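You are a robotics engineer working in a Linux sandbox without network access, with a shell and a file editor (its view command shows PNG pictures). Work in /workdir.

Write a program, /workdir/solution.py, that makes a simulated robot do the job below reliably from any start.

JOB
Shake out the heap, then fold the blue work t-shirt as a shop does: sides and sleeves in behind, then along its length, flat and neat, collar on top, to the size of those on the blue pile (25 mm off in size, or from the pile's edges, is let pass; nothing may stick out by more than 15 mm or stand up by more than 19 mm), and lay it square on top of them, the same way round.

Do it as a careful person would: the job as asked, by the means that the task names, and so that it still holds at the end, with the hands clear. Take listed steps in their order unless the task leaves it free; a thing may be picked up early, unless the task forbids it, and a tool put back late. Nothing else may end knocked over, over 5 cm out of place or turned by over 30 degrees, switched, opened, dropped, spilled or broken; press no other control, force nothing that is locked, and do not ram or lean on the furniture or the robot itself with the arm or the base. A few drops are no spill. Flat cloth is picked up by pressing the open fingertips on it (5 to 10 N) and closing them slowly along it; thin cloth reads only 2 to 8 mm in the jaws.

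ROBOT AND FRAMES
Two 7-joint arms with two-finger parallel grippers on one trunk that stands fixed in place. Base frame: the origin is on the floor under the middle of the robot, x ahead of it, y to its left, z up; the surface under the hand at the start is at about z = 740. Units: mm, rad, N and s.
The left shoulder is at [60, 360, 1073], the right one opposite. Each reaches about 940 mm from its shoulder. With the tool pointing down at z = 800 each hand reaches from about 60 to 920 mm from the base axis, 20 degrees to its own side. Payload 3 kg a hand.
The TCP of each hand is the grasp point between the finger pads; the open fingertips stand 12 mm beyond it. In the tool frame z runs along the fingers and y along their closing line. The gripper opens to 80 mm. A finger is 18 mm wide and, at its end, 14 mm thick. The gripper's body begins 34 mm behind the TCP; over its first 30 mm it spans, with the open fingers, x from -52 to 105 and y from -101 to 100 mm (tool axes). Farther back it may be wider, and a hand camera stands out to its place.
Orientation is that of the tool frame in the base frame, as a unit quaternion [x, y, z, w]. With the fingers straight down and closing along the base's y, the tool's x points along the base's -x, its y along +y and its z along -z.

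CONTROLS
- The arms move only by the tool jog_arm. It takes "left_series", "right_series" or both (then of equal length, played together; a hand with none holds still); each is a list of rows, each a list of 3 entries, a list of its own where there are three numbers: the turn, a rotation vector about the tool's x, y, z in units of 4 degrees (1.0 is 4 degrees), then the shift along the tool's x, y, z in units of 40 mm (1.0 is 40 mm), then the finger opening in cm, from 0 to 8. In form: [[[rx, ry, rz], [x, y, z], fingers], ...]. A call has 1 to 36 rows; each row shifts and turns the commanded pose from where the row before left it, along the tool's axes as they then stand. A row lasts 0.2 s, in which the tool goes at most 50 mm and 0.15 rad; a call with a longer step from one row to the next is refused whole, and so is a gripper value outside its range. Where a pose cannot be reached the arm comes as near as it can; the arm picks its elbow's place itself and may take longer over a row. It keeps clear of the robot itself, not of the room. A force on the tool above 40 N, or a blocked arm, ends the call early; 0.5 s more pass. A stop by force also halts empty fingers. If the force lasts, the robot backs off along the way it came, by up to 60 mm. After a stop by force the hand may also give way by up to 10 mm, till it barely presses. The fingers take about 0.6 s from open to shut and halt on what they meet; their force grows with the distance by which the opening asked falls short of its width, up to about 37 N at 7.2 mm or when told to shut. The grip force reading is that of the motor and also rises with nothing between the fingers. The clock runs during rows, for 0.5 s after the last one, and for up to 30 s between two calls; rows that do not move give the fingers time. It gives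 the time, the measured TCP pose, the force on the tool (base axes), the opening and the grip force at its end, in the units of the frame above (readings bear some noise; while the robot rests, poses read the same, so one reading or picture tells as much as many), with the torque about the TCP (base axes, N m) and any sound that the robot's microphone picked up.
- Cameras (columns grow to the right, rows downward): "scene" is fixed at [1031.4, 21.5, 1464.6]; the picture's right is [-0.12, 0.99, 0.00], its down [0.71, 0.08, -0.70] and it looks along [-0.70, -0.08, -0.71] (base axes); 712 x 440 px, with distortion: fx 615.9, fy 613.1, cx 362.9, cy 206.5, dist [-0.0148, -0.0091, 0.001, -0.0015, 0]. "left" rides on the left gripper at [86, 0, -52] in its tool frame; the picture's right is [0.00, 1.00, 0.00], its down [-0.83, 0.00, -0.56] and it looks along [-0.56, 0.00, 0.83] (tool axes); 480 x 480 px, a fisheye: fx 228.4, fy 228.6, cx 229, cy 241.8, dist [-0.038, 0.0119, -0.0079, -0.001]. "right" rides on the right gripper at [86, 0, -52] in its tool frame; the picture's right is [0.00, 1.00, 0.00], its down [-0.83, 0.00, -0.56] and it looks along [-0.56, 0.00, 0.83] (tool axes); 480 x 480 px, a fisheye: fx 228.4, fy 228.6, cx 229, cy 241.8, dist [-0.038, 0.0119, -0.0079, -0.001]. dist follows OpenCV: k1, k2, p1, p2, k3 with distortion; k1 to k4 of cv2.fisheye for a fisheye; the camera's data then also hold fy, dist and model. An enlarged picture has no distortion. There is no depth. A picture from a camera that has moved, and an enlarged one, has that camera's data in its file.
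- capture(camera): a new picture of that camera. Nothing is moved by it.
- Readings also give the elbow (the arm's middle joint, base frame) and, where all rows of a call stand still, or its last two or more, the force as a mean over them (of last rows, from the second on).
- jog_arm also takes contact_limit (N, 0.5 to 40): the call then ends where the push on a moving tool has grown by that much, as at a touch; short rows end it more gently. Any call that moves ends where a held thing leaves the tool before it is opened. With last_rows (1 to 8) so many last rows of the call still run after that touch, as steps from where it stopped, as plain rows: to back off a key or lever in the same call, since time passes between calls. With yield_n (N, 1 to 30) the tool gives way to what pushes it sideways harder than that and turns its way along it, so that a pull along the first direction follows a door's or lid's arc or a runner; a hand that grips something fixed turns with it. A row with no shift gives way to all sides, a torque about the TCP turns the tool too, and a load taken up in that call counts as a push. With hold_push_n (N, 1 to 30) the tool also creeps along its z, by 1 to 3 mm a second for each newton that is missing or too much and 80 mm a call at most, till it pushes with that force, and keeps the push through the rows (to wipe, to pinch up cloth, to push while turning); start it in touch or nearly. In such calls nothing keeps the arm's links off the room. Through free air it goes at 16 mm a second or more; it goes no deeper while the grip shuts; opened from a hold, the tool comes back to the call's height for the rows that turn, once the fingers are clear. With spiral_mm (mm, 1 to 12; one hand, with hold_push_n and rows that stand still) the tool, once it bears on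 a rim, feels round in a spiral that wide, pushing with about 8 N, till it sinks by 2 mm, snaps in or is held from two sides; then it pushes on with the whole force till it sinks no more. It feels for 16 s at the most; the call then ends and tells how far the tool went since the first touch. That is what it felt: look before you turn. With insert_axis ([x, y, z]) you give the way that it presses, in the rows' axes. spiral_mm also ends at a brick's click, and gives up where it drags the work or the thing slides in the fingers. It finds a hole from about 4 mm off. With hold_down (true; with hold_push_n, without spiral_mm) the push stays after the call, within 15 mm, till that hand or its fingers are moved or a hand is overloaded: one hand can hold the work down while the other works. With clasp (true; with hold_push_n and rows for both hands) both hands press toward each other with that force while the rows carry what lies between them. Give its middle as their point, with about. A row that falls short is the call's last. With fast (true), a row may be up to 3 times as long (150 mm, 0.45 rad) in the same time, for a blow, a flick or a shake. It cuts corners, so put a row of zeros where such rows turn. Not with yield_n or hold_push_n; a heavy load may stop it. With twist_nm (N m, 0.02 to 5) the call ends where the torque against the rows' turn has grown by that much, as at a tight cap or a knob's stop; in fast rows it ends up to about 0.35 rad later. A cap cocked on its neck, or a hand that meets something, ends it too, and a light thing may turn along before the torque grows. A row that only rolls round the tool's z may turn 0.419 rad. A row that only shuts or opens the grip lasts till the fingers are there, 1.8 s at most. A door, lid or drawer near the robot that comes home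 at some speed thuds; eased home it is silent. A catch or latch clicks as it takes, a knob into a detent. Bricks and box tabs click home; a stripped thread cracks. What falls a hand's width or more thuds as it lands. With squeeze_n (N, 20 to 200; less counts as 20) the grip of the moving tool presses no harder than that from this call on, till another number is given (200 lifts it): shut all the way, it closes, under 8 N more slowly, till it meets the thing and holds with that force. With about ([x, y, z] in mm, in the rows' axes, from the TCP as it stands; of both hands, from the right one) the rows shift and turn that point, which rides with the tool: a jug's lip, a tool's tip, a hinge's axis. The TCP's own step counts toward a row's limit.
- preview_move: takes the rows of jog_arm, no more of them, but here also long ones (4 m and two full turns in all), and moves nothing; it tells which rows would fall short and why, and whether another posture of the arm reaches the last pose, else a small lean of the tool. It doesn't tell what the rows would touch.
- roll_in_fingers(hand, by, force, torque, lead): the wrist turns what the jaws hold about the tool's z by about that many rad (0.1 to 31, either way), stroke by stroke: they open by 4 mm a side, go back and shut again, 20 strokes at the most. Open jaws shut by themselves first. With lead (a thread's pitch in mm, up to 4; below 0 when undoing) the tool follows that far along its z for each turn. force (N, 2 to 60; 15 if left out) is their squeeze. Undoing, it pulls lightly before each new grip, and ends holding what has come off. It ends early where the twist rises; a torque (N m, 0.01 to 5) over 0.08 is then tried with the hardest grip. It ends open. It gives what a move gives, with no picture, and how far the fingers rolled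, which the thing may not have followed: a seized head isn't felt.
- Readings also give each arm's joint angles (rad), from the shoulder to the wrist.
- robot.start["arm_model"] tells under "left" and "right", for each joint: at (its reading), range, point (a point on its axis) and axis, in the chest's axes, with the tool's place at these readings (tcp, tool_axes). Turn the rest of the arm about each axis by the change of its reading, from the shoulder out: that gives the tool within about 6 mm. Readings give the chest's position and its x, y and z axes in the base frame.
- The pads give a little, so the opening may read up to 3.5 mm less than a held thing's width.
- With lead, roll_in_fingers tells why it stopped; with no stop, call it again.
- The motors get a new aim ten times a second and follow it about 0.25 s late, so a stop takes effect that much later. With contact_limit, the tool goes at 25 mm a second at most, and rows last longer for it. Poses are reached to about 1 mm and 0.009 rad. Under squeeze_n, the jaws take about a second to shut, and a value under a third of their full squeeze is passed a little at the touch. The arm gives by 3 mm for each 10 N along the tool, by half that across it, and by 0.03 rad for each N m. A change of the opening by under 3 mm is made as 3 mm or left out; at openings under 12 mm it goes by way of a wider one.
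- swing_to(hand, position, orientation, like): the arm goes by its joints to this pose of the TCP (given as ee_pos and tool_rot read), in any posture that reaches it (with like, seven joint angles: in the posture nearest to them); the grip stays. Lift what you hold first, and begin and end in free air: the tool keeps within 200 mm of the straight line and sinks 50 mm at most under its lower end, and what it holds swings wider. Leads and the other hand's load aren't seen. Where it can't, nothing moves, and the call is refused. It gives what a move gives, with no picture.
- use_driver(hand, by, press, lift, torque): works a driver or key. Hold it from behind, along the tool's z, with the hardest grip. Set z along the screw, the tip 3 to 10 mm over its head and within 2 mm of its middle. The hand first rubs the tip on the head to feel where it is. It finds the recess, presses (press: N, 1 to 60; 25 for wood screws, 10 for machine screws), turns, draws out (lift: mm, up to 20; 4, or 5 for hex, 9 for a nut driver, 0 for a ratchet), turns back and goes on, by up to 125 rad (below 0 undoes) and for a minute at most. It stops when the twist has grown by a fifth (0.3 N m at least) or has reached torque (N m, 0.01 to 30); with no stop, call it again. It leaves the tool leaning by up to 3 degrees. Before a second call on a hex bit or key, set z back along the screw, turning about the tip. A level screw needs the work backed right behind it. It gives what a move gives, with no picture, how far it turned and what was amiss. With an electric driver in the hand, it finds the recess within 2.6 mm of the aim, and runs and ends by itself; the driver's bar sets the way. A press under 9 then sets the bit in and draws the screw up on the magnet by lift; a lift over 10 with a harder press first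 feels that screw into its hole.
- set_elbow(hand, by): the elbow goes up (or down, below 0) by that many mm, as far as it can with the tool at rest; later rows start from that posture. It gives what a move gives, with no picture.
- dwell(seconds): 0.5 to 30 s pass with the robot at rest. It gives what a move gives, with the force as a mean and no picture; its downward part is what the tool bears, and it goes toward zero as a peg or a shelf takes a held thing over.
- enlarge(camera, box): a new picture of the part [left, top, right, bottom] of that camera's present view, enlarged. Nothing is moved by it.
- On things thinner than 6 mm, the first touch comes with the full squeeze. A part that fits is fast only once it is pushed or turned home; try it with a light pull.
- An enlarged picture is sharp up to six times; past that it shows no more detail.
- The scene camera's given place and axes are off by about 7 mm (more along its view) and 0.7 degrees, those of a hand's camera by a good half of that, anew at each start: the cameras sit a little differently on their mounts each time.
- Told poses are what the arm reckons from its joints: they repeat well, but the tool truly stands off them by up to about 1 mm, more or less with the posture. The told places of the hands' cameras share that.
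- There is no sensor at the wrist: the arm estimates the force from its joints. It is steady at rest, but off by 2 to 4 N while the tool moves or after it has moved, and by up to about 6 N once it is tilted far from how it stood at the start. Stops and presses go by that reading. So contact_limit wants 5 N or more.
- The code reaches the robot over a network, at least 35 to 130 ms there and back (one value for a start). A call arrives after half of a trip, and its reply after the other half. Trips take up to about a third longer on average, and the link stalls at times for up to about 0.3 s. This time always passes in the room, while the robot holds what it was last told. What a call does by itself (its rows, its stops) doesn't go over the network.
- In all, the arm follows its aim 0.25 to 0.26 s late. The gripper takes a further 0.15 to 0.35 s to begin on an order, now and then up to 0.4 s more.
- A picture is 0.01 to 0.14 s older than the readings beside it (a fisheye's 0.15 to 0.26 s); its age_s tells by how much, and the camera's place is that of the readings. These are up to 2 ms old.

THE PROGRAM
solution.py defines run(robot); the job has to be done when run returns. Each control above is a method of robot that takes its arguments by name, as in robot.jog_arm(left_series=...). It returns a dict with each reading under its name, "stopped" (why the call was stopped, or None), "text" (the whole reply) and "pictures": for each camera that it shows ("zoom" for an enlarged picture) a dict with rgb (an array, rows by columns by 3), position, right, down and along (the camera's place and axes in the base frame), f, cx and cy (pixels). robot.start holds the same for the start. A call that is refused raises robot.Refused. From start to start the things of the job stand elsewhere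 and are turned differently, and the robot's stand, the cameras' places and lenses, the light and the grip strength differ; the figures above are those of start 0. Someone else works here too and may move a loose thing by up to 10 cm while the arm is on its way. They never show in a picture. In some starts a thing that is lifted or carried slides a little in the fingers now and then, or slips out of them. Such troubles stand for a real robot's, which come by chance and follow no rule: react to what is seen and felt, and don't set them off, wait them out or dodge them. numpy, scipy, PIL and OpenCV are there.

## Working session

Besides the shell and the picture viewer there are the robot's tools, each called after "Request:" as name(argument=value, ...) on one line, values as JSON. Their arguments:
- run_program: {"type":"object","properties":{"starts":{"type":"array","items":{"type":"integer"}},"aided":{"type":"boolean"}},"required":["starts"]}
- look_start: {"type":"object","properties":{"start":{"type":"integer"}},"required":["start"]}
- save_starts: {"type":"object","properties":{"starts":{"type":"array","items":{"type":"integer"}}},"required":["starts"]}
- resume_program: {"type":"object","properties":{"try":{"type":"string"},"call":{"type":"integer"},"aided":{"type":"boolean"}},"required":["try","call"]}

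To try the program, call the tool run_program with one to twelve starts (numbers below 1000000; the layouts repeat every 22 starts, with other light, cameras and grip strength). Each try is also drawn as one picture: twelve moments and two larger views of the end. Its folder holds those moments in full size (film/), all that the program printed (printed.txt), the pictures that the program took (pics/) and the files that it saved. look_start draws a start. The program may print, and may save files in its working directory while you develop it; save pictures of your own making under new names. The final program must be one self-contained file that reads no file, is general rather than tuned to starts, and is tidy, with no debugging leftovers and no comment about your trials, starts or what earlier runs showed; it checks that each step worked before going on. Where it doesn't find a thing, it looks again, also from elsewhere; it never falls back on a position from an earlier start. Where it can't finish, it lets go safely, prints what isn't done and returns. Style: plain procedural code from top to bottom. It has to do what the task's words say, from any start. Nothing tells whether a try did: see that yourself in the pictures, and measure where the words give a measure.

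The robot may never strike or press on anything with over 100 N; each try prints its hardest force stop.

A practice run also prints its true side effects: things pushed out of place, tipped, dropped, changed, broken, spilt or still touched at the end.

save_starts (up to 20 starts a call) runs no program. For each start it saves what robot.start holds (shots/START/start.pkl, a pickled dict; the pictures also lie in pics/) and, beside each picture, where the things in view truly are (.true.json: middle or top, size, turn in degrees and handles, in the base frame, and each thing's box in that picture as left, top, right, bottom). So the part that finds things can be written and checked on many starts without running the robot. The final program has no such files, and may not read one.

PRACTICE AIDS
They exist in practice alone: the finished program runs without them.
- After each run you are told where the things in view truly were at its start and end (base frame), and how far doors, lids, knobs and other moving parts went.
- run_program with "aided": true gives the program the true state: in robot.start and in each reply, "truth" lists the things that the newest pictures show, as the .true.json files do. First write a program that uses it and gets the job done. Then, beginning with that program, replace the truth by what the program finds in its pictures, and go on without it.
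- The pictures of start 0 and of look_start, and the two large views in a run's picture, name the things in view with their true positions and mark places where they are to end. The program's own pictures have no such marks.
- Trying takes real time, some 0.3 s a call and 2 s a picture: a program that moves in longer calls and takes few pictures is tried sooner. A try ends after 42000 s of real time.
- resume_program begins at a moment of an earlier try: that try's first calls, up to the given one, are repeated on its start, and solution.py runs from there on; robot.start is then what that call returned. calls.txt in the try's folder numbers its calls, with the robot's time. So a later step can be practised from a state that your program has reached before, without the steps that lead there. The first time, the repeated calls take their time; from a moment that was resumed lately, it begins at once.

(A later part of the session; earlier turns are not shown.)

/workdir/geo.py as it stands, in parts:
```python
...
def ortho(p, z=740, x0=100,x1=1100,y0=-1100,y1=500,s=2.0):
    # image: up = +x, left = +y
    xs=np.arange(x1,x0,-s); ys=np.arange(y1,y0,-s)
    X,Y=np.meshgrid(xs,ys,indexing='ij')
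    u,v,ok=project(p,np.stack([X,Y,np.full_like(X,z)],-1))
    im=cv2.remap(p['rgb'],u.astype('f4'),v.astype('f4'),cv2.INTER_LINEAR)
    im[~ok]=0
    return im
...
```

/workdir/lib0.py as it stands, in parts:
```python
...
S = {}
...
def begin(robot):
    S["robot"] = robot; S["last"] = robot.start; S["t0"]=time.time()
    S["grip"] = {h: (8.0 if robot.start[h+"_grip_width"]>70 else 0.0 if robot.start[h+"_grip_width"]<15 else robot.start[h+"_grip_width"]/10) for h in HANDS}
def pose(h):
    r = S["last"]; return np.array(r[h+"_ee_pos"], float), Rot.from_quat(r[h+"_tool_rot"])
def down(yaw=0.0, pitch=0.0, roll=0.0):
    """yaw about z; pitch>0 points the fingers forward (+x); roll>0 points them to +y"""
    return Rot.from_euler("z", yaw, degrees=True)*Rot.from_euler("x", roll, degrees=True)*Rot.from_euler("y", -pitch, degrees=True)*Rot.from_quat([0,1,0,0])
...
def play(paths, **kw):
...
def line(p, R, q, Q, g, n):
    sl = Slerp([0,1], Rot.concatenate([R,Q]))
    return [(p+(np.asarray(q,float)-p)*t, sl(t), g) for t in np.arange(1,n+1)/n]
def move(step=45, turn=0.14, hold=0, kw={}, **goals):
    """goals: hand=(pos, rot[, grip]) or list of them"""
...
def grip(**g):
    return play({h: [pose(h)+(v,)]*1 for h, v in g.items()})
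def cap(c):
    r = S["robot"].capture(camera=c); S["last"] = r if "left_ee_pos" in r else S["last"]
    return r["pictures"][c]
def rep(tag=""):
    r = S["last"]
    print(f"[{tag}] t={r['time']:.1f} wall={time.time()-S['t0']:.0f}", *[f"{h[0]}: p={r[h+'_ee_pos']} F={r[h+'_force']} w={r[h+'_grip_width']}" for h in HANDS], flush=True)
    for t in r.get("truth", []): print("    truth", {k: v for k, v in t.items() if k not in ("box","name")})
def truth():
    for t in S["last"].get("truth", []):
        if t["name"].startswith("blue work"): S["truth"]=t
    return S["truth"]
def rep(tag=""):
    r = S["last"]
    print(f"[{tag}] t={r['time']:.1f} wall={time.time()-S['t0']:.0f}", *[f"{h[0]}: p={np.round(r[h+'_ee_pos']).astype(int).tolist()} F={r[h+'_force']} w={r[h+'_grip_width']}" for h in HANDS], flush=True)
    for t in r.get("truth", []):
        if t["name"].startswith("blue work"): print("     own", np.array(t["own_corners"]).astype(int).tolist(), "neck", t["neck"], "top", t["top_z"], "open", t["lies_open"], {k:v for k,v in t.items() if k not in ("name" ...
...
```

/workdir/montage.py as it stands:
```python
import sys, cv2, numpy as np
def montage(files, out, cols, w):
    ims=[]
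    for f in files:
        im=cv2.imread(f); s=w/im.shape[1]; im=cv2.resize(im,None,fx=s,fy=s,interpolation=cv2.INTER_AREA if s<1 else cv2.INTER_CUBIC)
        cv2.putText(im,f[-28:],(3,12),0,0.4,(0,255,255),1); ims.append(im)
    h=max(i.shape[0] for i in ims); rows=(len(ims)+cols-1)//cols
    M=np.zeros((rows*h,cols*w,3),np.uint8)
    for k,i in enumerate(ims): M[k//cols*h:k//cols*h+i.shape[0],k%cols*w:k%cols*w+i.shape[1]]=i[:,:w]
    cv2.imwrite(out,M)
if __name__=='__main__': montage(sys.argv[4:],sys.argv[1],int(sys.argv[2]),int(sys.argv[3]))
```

Request:
run_program(starts=[0,22,44], aided=true)

```text
start 0: the program ran to its end; ended at 25 s after 15 calls; force stops 0; side effects: tee shirt is still touched; picture: runs/005_start0/film.png
truly, at the start (base frame, mm): blue work t-shirt middle [649.0, -9.0, 784.0], its own corners (two of the hem, then the upper outer ends) [[631.0, 84.0, 744.0], [669.0, -18.0, 742.0], [513.0, 58.0, 752.0], [702.0, 65.0, 741.0]], the middle of its top edge [628.0, -123.0, 744.0], 12% lying open
truly, at the end (base frame, mm): blue work t-shirt middle [538.0, 81.0, 1025.0], its own corners (two of the hem, then the upper outer ends) [[534.0, 9.0, 750.0], [499.0, 58.0, 896.0], [522.0, 98.0, 1446.0], [474.0, 5.0, 754.0]], the middle of its top edge [513.0, 170.0, 1083.0], 8% lying open
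[start] t=0.0 wall=0 l: p=[572, 205, 1060] F=[0.0, 0.0, 0.0] w=80.0 r: p=[634, -260, 1066] F=[0.0, 0.0, 0.0] w=80.0
     own [[631, 84, 744], [669, -18, 742], [513, 58, 752], [702, 65, 741]] neck [628.0, -123.0, 744.0] top 885.0 open 0.12 
  off left [ 1. -2.  5.] 0.8
[down] t=6.2 wall=13 l: p=[519, 56, 756] F=[-2.0, 2.5, 12.8] w=59.7 r: p=[500, -549, 1100] F=[-1.0, -1.6, 0.9] w=80.0
     own [[631, 84, 744], [669, -18, 742], [513, 56, 753], [702, 65, 741]] neck [628.0, -123.0, 744.0] top 885.0 open 0.12 
[shut] t=14.2 wall=125 l: p=[520, 56, 756] F=[-1.0, -2.5, 11.1] w=2.7 r: p=[500, -549, 1100] F=[-0.8, -1.4, 1.2] w=80.0
     own [[631, 85, 744], [669, -19, 742], [515, 56, 754], [702, 65, 741]] neck [627.0, -123.0, 744.0] top 884.0 open 0.12 
  off left [ 10. -11.  -6.] 1.2
[up] t=18.5 wall=180 l: p=[520, -11, 1754] F=[-1.2, 0.8, -2.4] w=2.7 r: p=[500, -549, 1100] F=[-0.4, -0.4, 2.5] w=80.0
     own [[561, -88, 986], [473, -54, 1212], [523, -13, 1751], [458, -88, 1069]] neck [519.0, 61.0, 1396.0] top 1777.0 open 0.07 
[shaken] t=21.6 wall=210 l: p=[510, 0, 1760] F=[0.3, 0.6, -2.9] w=2.7 r: p=[500, -549, 1100] F=[0.2, -0.2, 2.1] w=80.0
     own [[585, -44, 985], [477, -50, 1218], [513, -1, 1756], [480, -76, 1070]] neck [508.0, 71.0, 1400.0] top 1782.0 open 0.07 
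[laid] t=24.9 wall=239 l: p=[521, 99, 1450] F=[-0.4, -0.1, -3.3] w=2.7 r: p=[520, -302, 1000] F=[-0.7, -0.3, 0.7] w=80.0
     own [[534, 9, 750], [496, 63, 896], [522, 98, 1446], [459, 21, 754]] neck [533.0, 173.0, 1083.0] top 1473.0 open 0.08

start 22: the program ran to its end; ended at 19 s after 16 calls; force stops 0; side effects: tee shirt is still touched; picture: runs/005_start22/film.png
truly, at the start (base frame, mm): blue work t-shirt middle [649.0, -9.0, 784.0], its own corners (two of the hem, then the upper outer ends) [[631.0, 84.0, 744.0], [669.0, -18.0, 742.0], [513.0, 58.0, 752.0], [702.0, 65.0, 741.0]], the middle of its top edge [628.0, -123.0, 744.0], 12% lying open
truly, at the end (base frame, mm): blue work t-shirt middle [519.0, -23.0, 1341.0], its own corners (two of the hem, then the upper outer ends) [[511.0, -94.0, 987.0], [463.0, -6.0, 1217.0], [521.0, -3.0, 1755.0], [434.0, -16.0, 1069.0]], the middle of its top edge [583.0, 46.0, 1401.0], 7% lying open; folded blue t-shirt middle [619.0, -714.0, 777.0], turned -83.0 degrees; folded blue t-shirt middle [634.0, -700.0, 757.0], turned -85.0 degrees; shirt board middle [625.0, -709.0, 744.0], turned -84.0 degrees
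[start] t=0.0 wall=0 l: p=[516, 183, 1034] F=[0.0, 0.0, 0.0] w=79.9 r: p=[553, -276, 1095] F=[0.0, 0.0, 0.0] w=79.9
     own [[631, 84, 744], [669, -18, 742], [513, 58, 752], [702, 65, 741]] neck [628.0, -123.0, 744.0] top 885.0 open 0.12 
  off left [ 2. -1.  4.] 0.8
[down] t=5.4 wall=13 l: p=[520, 57, 756] F=[-2.8, 2.9, 11.8] w=59.9 r: p=[500, -549, 1100] F=[1.1, -2.8, -5.4] w=79.9
     own [[631, 84, 744], [669, -18, 742], [513, 54, 754], [702, 65, 741]] neck [628.0, -123.0, 744.0] top 885.0 open 0.12 
[shut] t=8.4 wall=57 l: p=[520, 56, 756] F=[-0.8, 0.5, 10.4] w=2.5 r: p=[500, -549, 1100] F=[1.4, -3.4, -5.3] w=79.9
     own [[631, 85, 744], [669, -19, 742], [514, 56, 755], [702, 65, 741]] neck [627.0, -123.0, 744.0] top 884.0 open 0.12 
  off left [  4. -10.  -6.] 0.9
[up] t=12.2 wall=104 l: p=[514, -10, 1754] F=[-0.3, 3.2, -5.1] w=2.3 r: p=[501, -549, 1100] F=[1.8, -1.5, -7.3] w=79.9
     own [[598, -73, 987], [496, -33, 1208], [517, -11, 1749], [472, -53, 1065]] neck [543.0, 76.0, 1399.0] top 1779.0 open 0.08 
[shaken] t=15.2 wall=138 l: p=[510, 0, 1760] F=[-1.5, 2.0, -6.3] w=2.3 r: p=[501, -549, 1100] F=[3.2, -2.4, -5.5] w=79.9
     own [[588, -45, 986], [481, -47, 1217], [512, -1, 1755], [476, -71, 1068]] neck [513.0, 77.0, 1401.0] top 1785.0 open 0.06 
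[turn] t=16.8 wall=156 l: p=[520, -1, 1760] F=[-0.1, 1.8, -5.6] w=2.3 r: p=[501, -549, 1100] F=[1.8, -2.7, -4.8] w=79.9
     own [[621, 14, 988], [533, -56, 1217], [522, 0, 1756], [548, -72, 1068]] neck [479.0, 62.0, 1402.0] top 1785.0 open 0.07 
[turn] t=19.1 wall=182 l: p=[520, 0, 1760] F=[-1.0, 4.6, -6.0] w=2.3 r: p=[501, -549, 1101] F=[2.0, -2.8, -6.0] w=79.9
     own [[519, -95, 988], [462, -6, 1218], [521, -3, 1755], [435, -18, 1070]] neck [581.0, 47.0, 1402.0] top 1785.0 open 0.07

start 44: the program ran to its end; ended at 16 s after 12 calls; force stops 0; side effects: tee shirt is still touched; picture: runs/005_start44/film.png
truly, at the start (base frame, mm): blue work t-shirt middle [649.0, -9.0, 784.0], its own corners (two of the hem, then the upper outer ends) [[631.0, 84.0, 744.0], [669.0, -19.0, 742.0], [513.0, 58.0, 752.0], [702.0, 65.0, 741.0]], the middle of its top edge [628.0, -123.0, 744.0], 12% lying open
truly, at the end (base frame, mm): blue work t-shirt middle [531.0, -7.0, 1486.0], its own corners (two of the hem, then the upper outer ends) [[590.0, 58.0, 1148.0], [503.0, -14.0, 1162.0], [481.0, -21.0, 1473.0], [502.0, -82.0, 1449.0]], the middle of its top edge [523.0, -16.0, 1777.0], 7% lying open; folded blue t-shirt middle [619.0, -714.0, 777.0], turned -83.0 degrees; folded blue t-shirt middle [633.0, -700.0, 757.0], turned -85.0 degrees; shirt board middle [625.0, -709.0, 744.0], turned -84.0 degrees
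[start] t=0.0 wall=0 l: p=[597, 265, 1048] F=[0.0, 0.0, 0.0] w=80.0 r: p=[508, -162, 1071] F=[0.0, 0.0, 0.0] w=80.0
     own [[631, 84, 744], [669, -19, 742], [513, 58, 752], [702, 65, 741]] neck [628.0, -123.0, 744.0] top 885.0 open 0.12 
  off left [ 1. -0.  8.] 0.6
[down] t=5.2 wall=32 l: p=[629, -108, 759] F=[-2.5, 0.8, 18.6] w=60.0 r: p=[500, -550, 1100] F=[0.2, -2.4, -1.5] w=80.0
     own [[631, 84, 744], [669, -18, 742], [511, 55, 753], [703, 66, 741]] neck [628.0, -125.0, 742.0] top 857.0 open 0.12 
[shut] t=8.6 wall=100 l: p=[631, -109, 760] F=[1.8, -1.5, 17.7] w=7.5 r: p=[500, -550, 1100] F=[0.3, -2.3, -1.4] w=80.0
     own [[631, 84, 744], [669, -19, 742], [511, 56, 752], [703, 66, 741]] neck [630.0, -127.0, 742.0] top 857.0 open 0.12 
  off left [10. -6. -7.] 1.0
[up] t=12.7 wall=166 l: p=[520, -6, 1753] F=[-1.8, -4.7, 1.9] w=6.4 r: p=[500, -550, 1100] F=[-0.1, -2.4, -0.5] w=80.0
     own [[604, 42, 1146], [525, -27, 1161], [493, -38, 1469], [514, -92, 1444]] neck [533.0, -22.0, 1769.0] top 1779.0 open 0.06 
[shaken] t=16.0 wall=213 l: p=[510, 0, 1759] F=[-1.7, -3.9, 0.9] w=6.4 r: p=[500, -550, 1100] F=[-0.4, -2.1, -0.4] w=80.0
     own [[588, 59, 1147], [505, -14, 1161], [481, -21, 1472], [504, -82, 1448]] neck [523.0, -16.0, 1776.0] top 1786.0 open 0.07
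```

```bash
cd /workdir; ls -la --time-style=full-iso runs/005_start*/printed.txt; cat runs/005_start0/calls.txt | tr '\n' ';'; python3 montage.py m.png 5 384 $(ls runs/005_start0/pics/*.png | tail -n +4) $(ls runs/005_start22/pics/*.png | tail -n +6) $(ls runs/005_start44/pics/*.png | tail -n +4)
```

```text
-rw-r--r-- 1 agent agent 1529 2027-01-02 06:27:15.886235871 +0000 runs/005_start0/printed.txt
-rw-r--r-- 1 agent agent 1777 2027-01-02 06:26:18.872041403 +0000 runs/005_start22/printed.txt
-rw-r--r-- 1 agent agent 1289 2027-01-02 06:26:49.338090243 +0000 runs/005_start44/printed.txt
1 2.9 s jog_arm;2 5.0 s jog_arm;3 6.2 s jog_arm;4 6.2 s capture;5 14.2 s jog_arm;6 14.2 s capture;7 18.5 s jog_arm;8 18.6 s capture;9 18.6 s capture;10 21.6 s jog_arm;11 21.7 s capture;12 21.7 s capture;13 24.9 s jog_arm;14 24.9 s capture;15 25.0 s capture;
```

View /workdir/m.png

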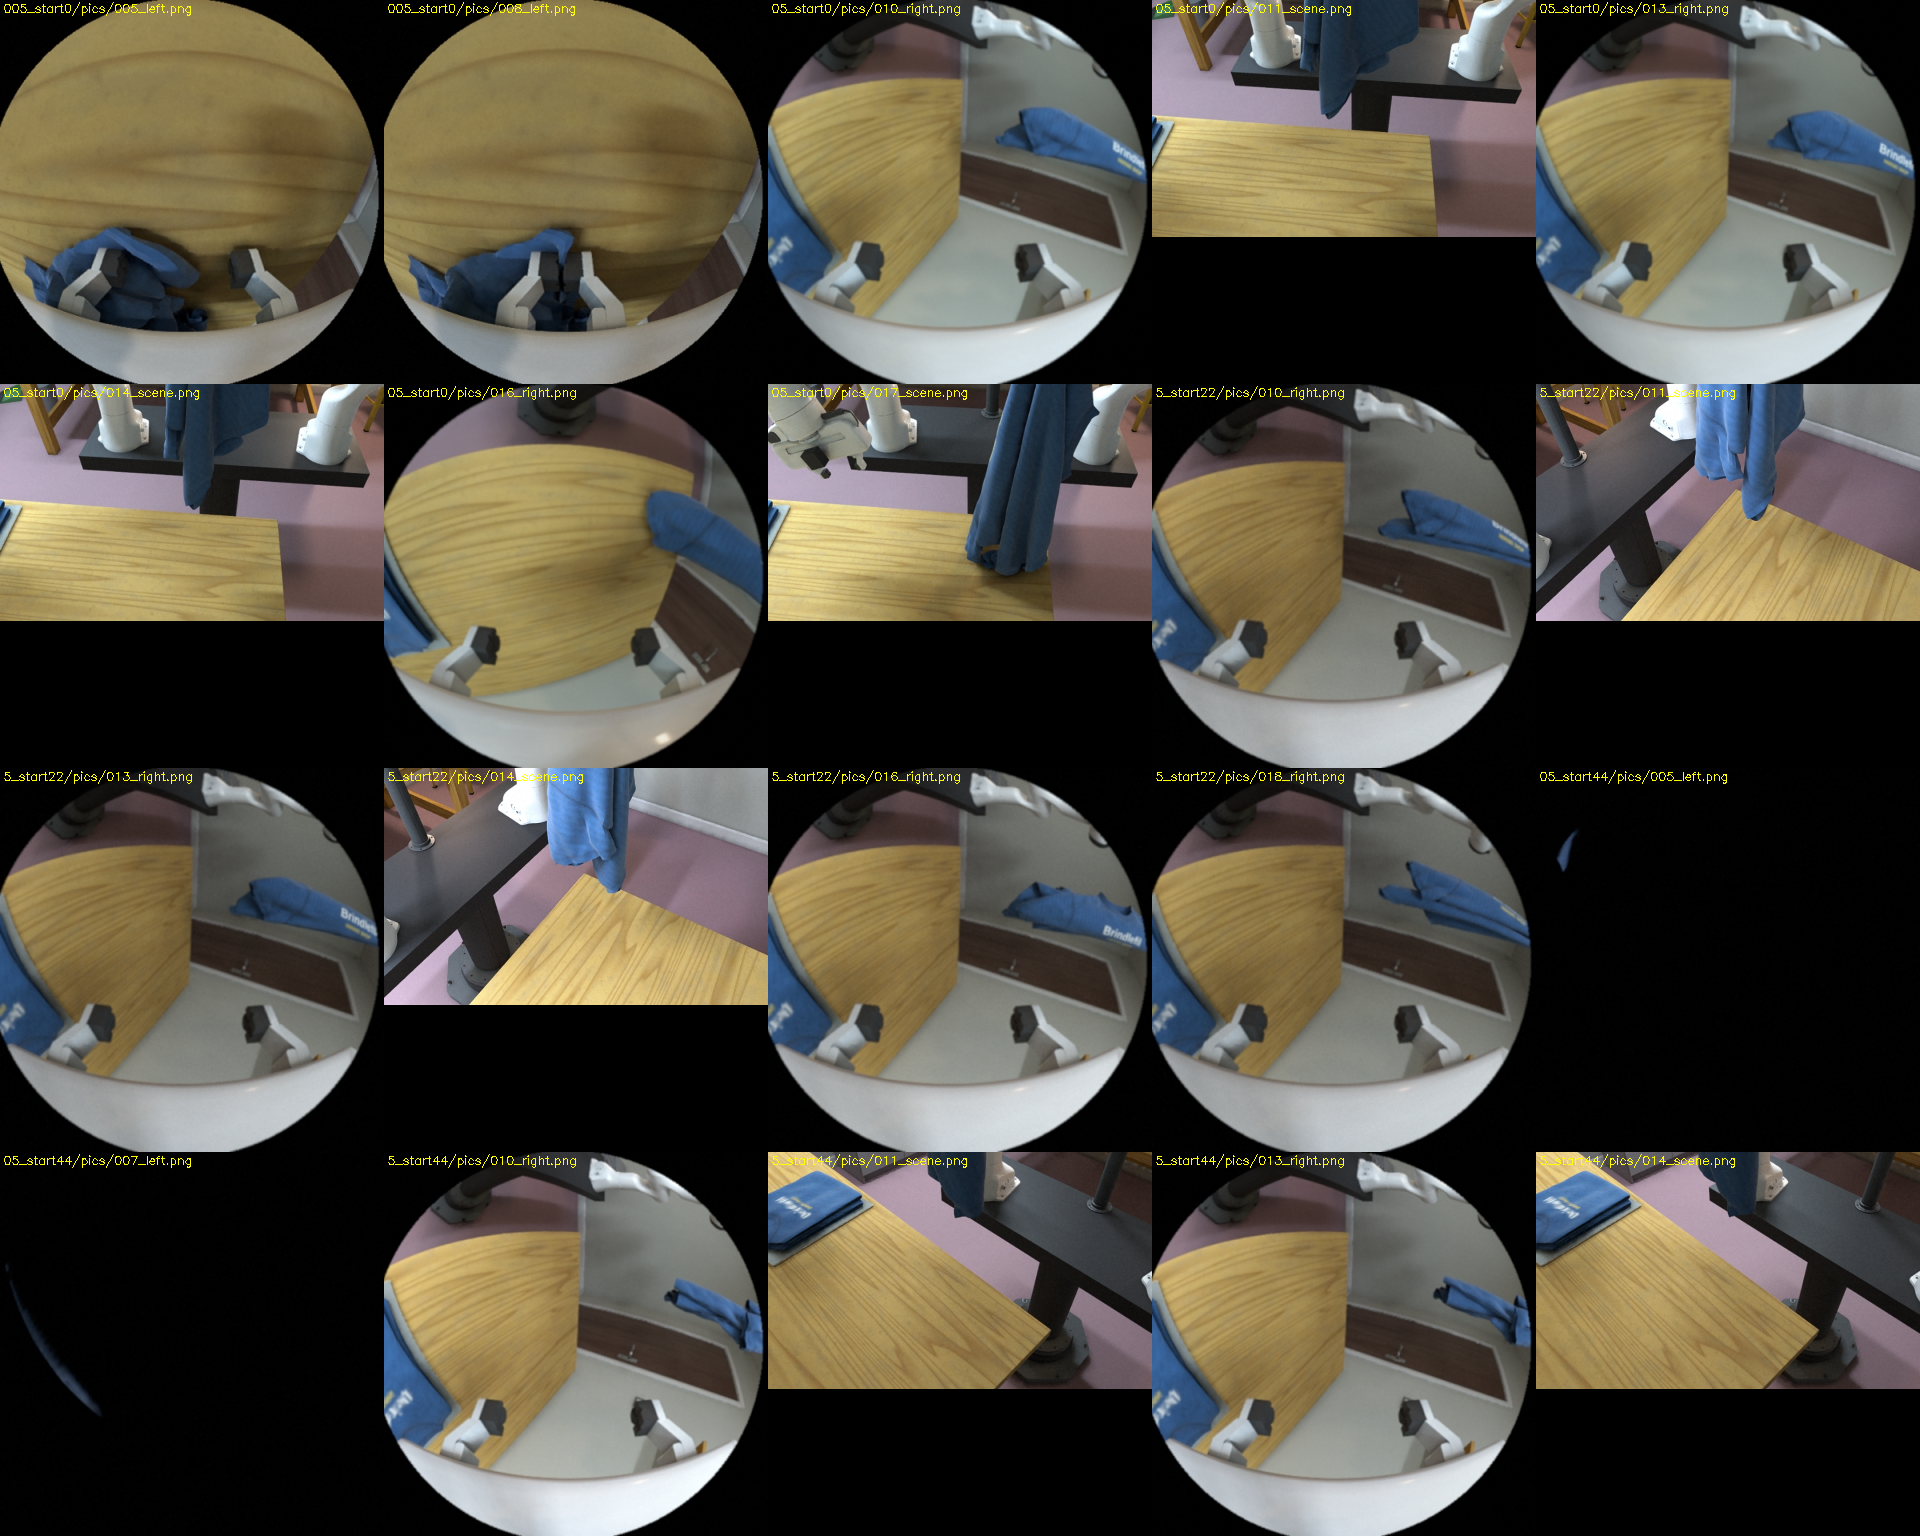

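```bash
cd /workdir; cat > t1.py <<'E'
import pickle,json
from geo import *
def chroma(rgb):
    f=cv2.GaussianBlur(rgb.astype('f4'),(0,0),1.0); return (f[...,2]-f[...,0])/(f[...,2]+f[...,0]+12)
ims=[]
for i in range(22):
    d=pickle.load(open(f'shots/{i}/start.pkl','rb'))
    o=ortho(d['pictures']['right'],s=2); c=chroma(o); ol=ortho(d['pictures']['left'],s=2); cl=chroma(ol)
    wood=(c<-0.2)&(o[...,1]>0.68*o[...,0]); woodl=(cl<-0.2)&(ol[...,1]>0.68*ol[...,0])
    xs=1100-2*np.arange(o.shape[0]); ys=500-2*np.arange(o.shape[1])
    left=np.median([ys[np.nonzero(wood[r])[0][0]] for r in range(100,200) if wood[r].any()])
    near=min(xs[np.nonzero(woodl[:,int((500-left+60)/2)])[0][-1]], xs[np.nonzero(wood[:,350])[0][-1]])
    bl=c>0.2; bl[:,:430]=0
    pl=np.median([ys[np.nonzero(bl[r])[0][0]] for r in range(230,300) if bl[r].any()])
    print(i,'left',left,'near<=',near,'pile left',pl,'free',left-pl,'blue',np.round(np.percentile(c[c>0.2],[10,50,90]),2),'wood',np.round(np.percentile(c[wood],[10,50,90]),2))
    if i<12:
        for k in ('left','right'):
            p=d['pictures'][k]['rgb']; ims.append(cv2.resize(np.clip(128+chroma(p)*255,0,255).astype('u1'),(300,300)))
cv2.imwrite('m.png',np.vstack([np.hstack(ims[k:k+6]) for k in range(0,24,6)]))
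E
python3 t1.py
```

```text
0 left 198.0 near<= 380 pile left -588.0 free 786.0 blue [0.29 0.38 0.42] wood [-0.31 -0.28 -0.25]
1 left 234.0 near<= 242 pile left -648.0 free 882.0 blue [0.29 0.37 0.41] wood [-0.32 -0.29 -0.26]Traceback (most recent call last):
  File "/workdir/t1.py", line 12, in <module>
    near=min(xs[np.nonzero(woodl[:,int((500-left+60)/2)])[0][-1]], xs[np.nonzero(wood[:,350])[0][-1]])
                ~~~~~~~~~~~~~~~~~~~~~~~~~~~~~~~~~~~~~~~~~~~~^^^^
IndexError: index -1 is out of bounds for axis 0 with size 0
```

View /workdir/m.png

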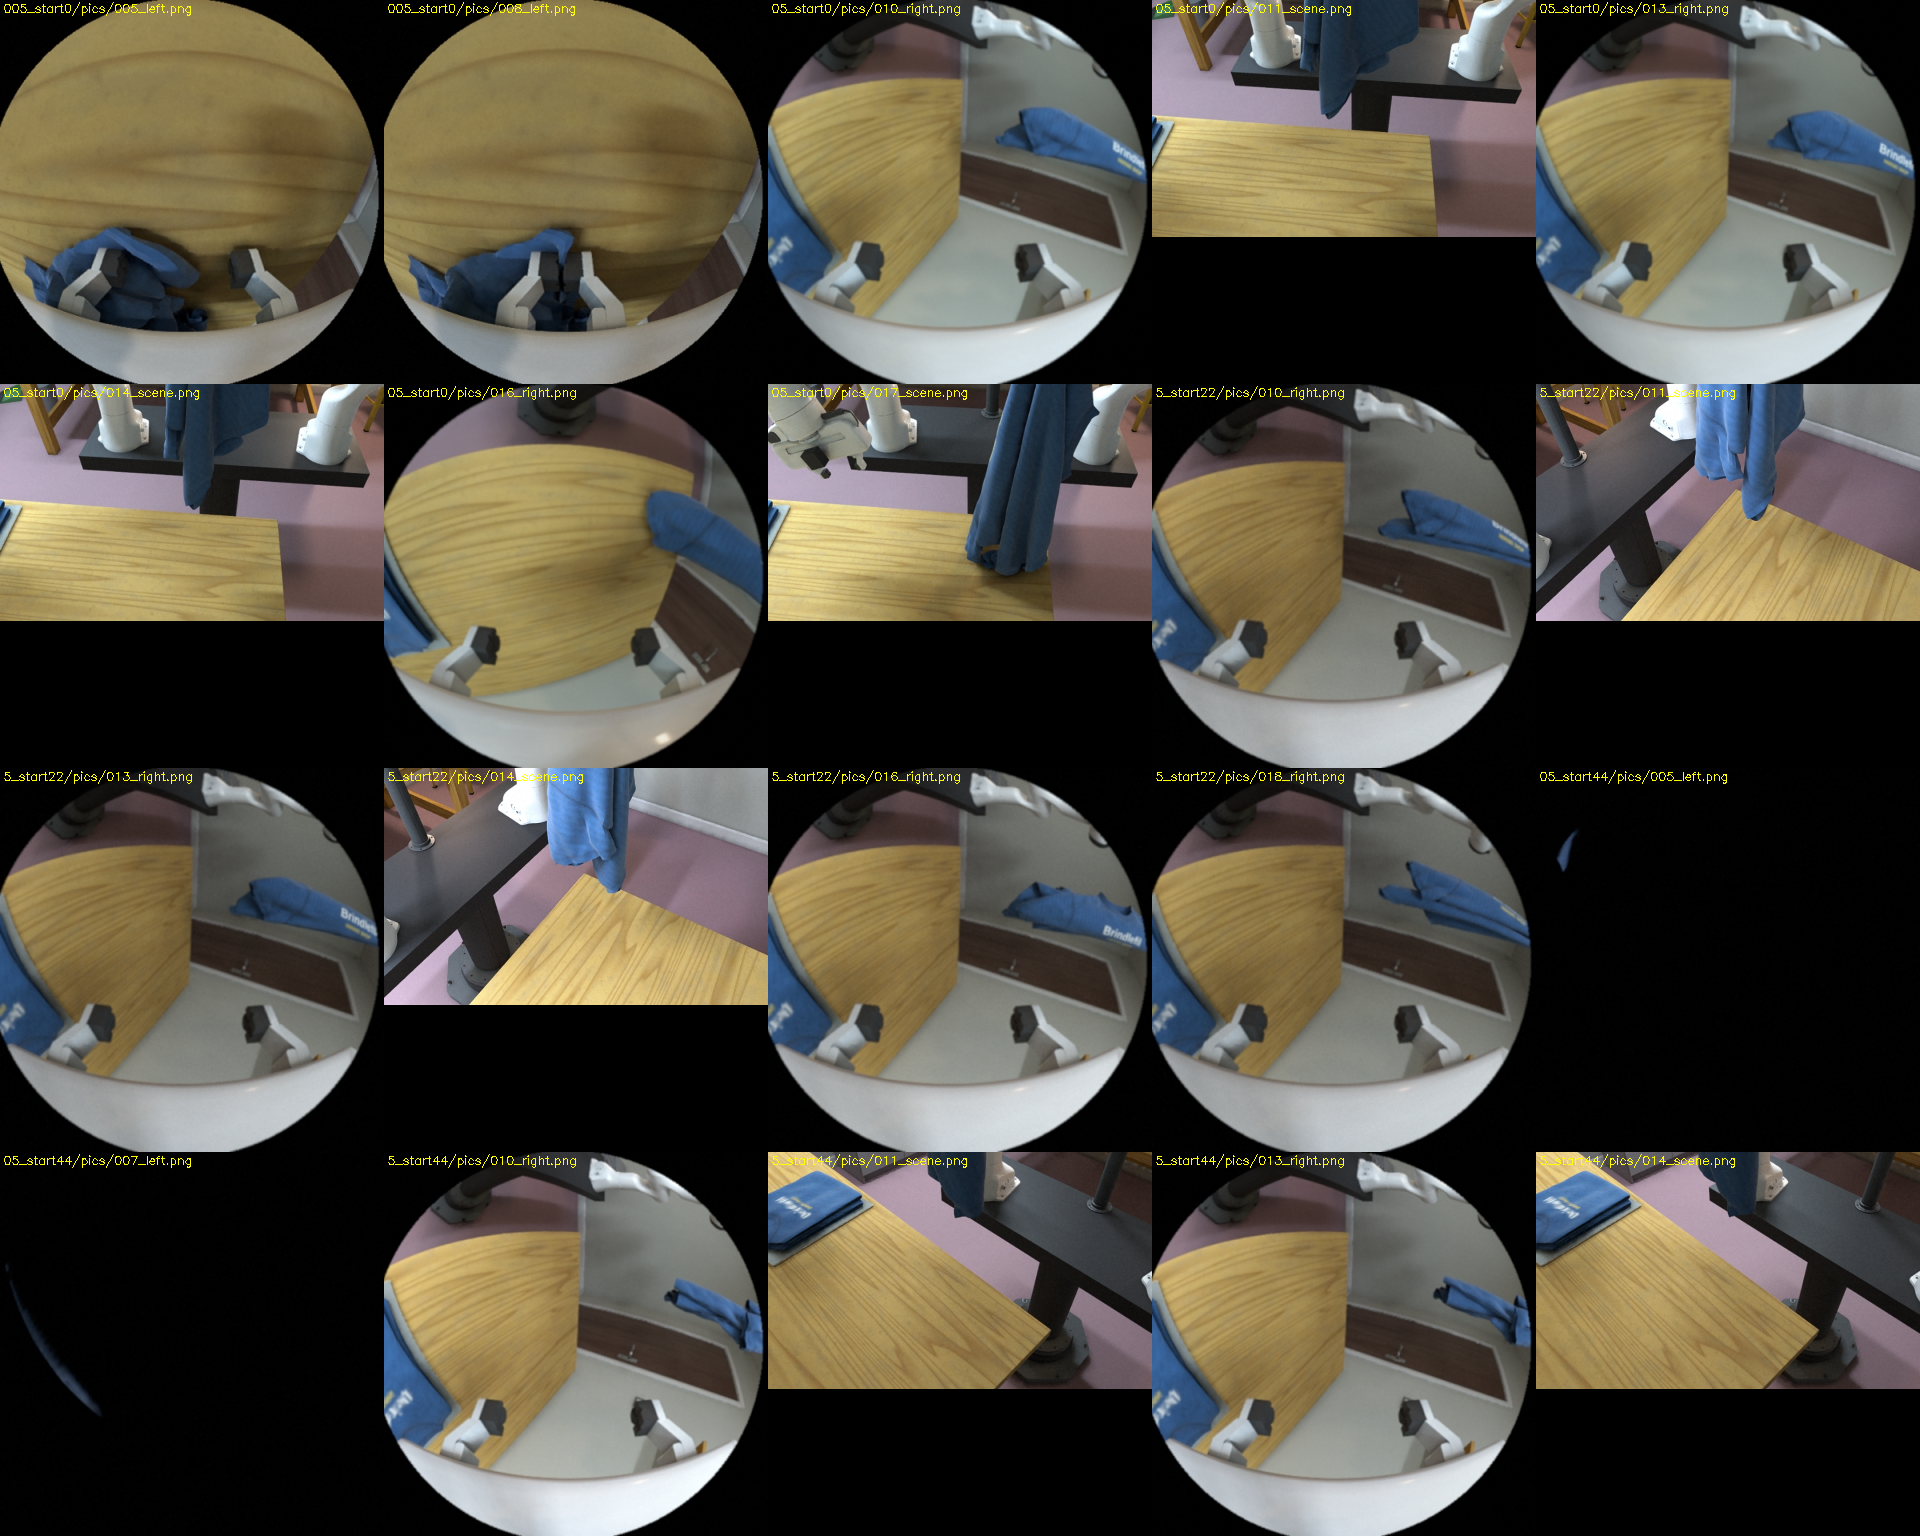

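```bash
cd /workdir; cat > exp.py <<'E'
import pickle
def run(robot):
    begin(robot); out={"start":robot.start["pictures"]}
    c=np.array(truth()["centre"])
    move(left=([c[0]+40,c[1],1120],down(0,-20)), right=([560,-680,1150],down(0,-20)))
    out["heap"]=cap("left"); out["pile"]=cap("right")
    tr=S["last"]["truth"]; out["truth"]=tr
    out["pilez"]=robot.enlarge(camera="right", box=[120,120,360,360])["pictures"]["zoom"]
    move(left=([c[0]+130,c[1]+60,1050],down(0,-35)), right=([500,-330,1200],down(0,-15)))
    out["heap2"]=cap("left"); out["table"]=cap("right")
    move(left=([400,300,1150],down(0,0)), right=([550,-380,770],down(0,0)))
    p,R=pose("right")
    r=play({"right":line(p,R,p-[0,0,30],R,8,10)},contact_limit=6); rep("touch"); print(r["stopped"])
    r=robot.dwell(seconds=0.5); S["last"]=r; rep("dwell")
    move(right=([550,-380,770],down(0,0))); move(right=([550,-380,770],down(0,0)))
    for z in (753,751,749,747):
        p,R=pose("right"); S["last"]=robot.jog_arm(right_series=[[[0,0,0],[0,0,(17 if z==753 else 2)/40],8]]+[[[0,0,0],[0,0,0],8]]*2); rep(z); print(S["last"]["right_ee_pos"])
    move(right=([550,-380,800],down(0,0))); grip(right=0); rep("shut")
    pickle.dump(out,open("survey.pkl","wb"))
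E
cat lib0.py exp.py > solution.py
```

```text
(no output)
```

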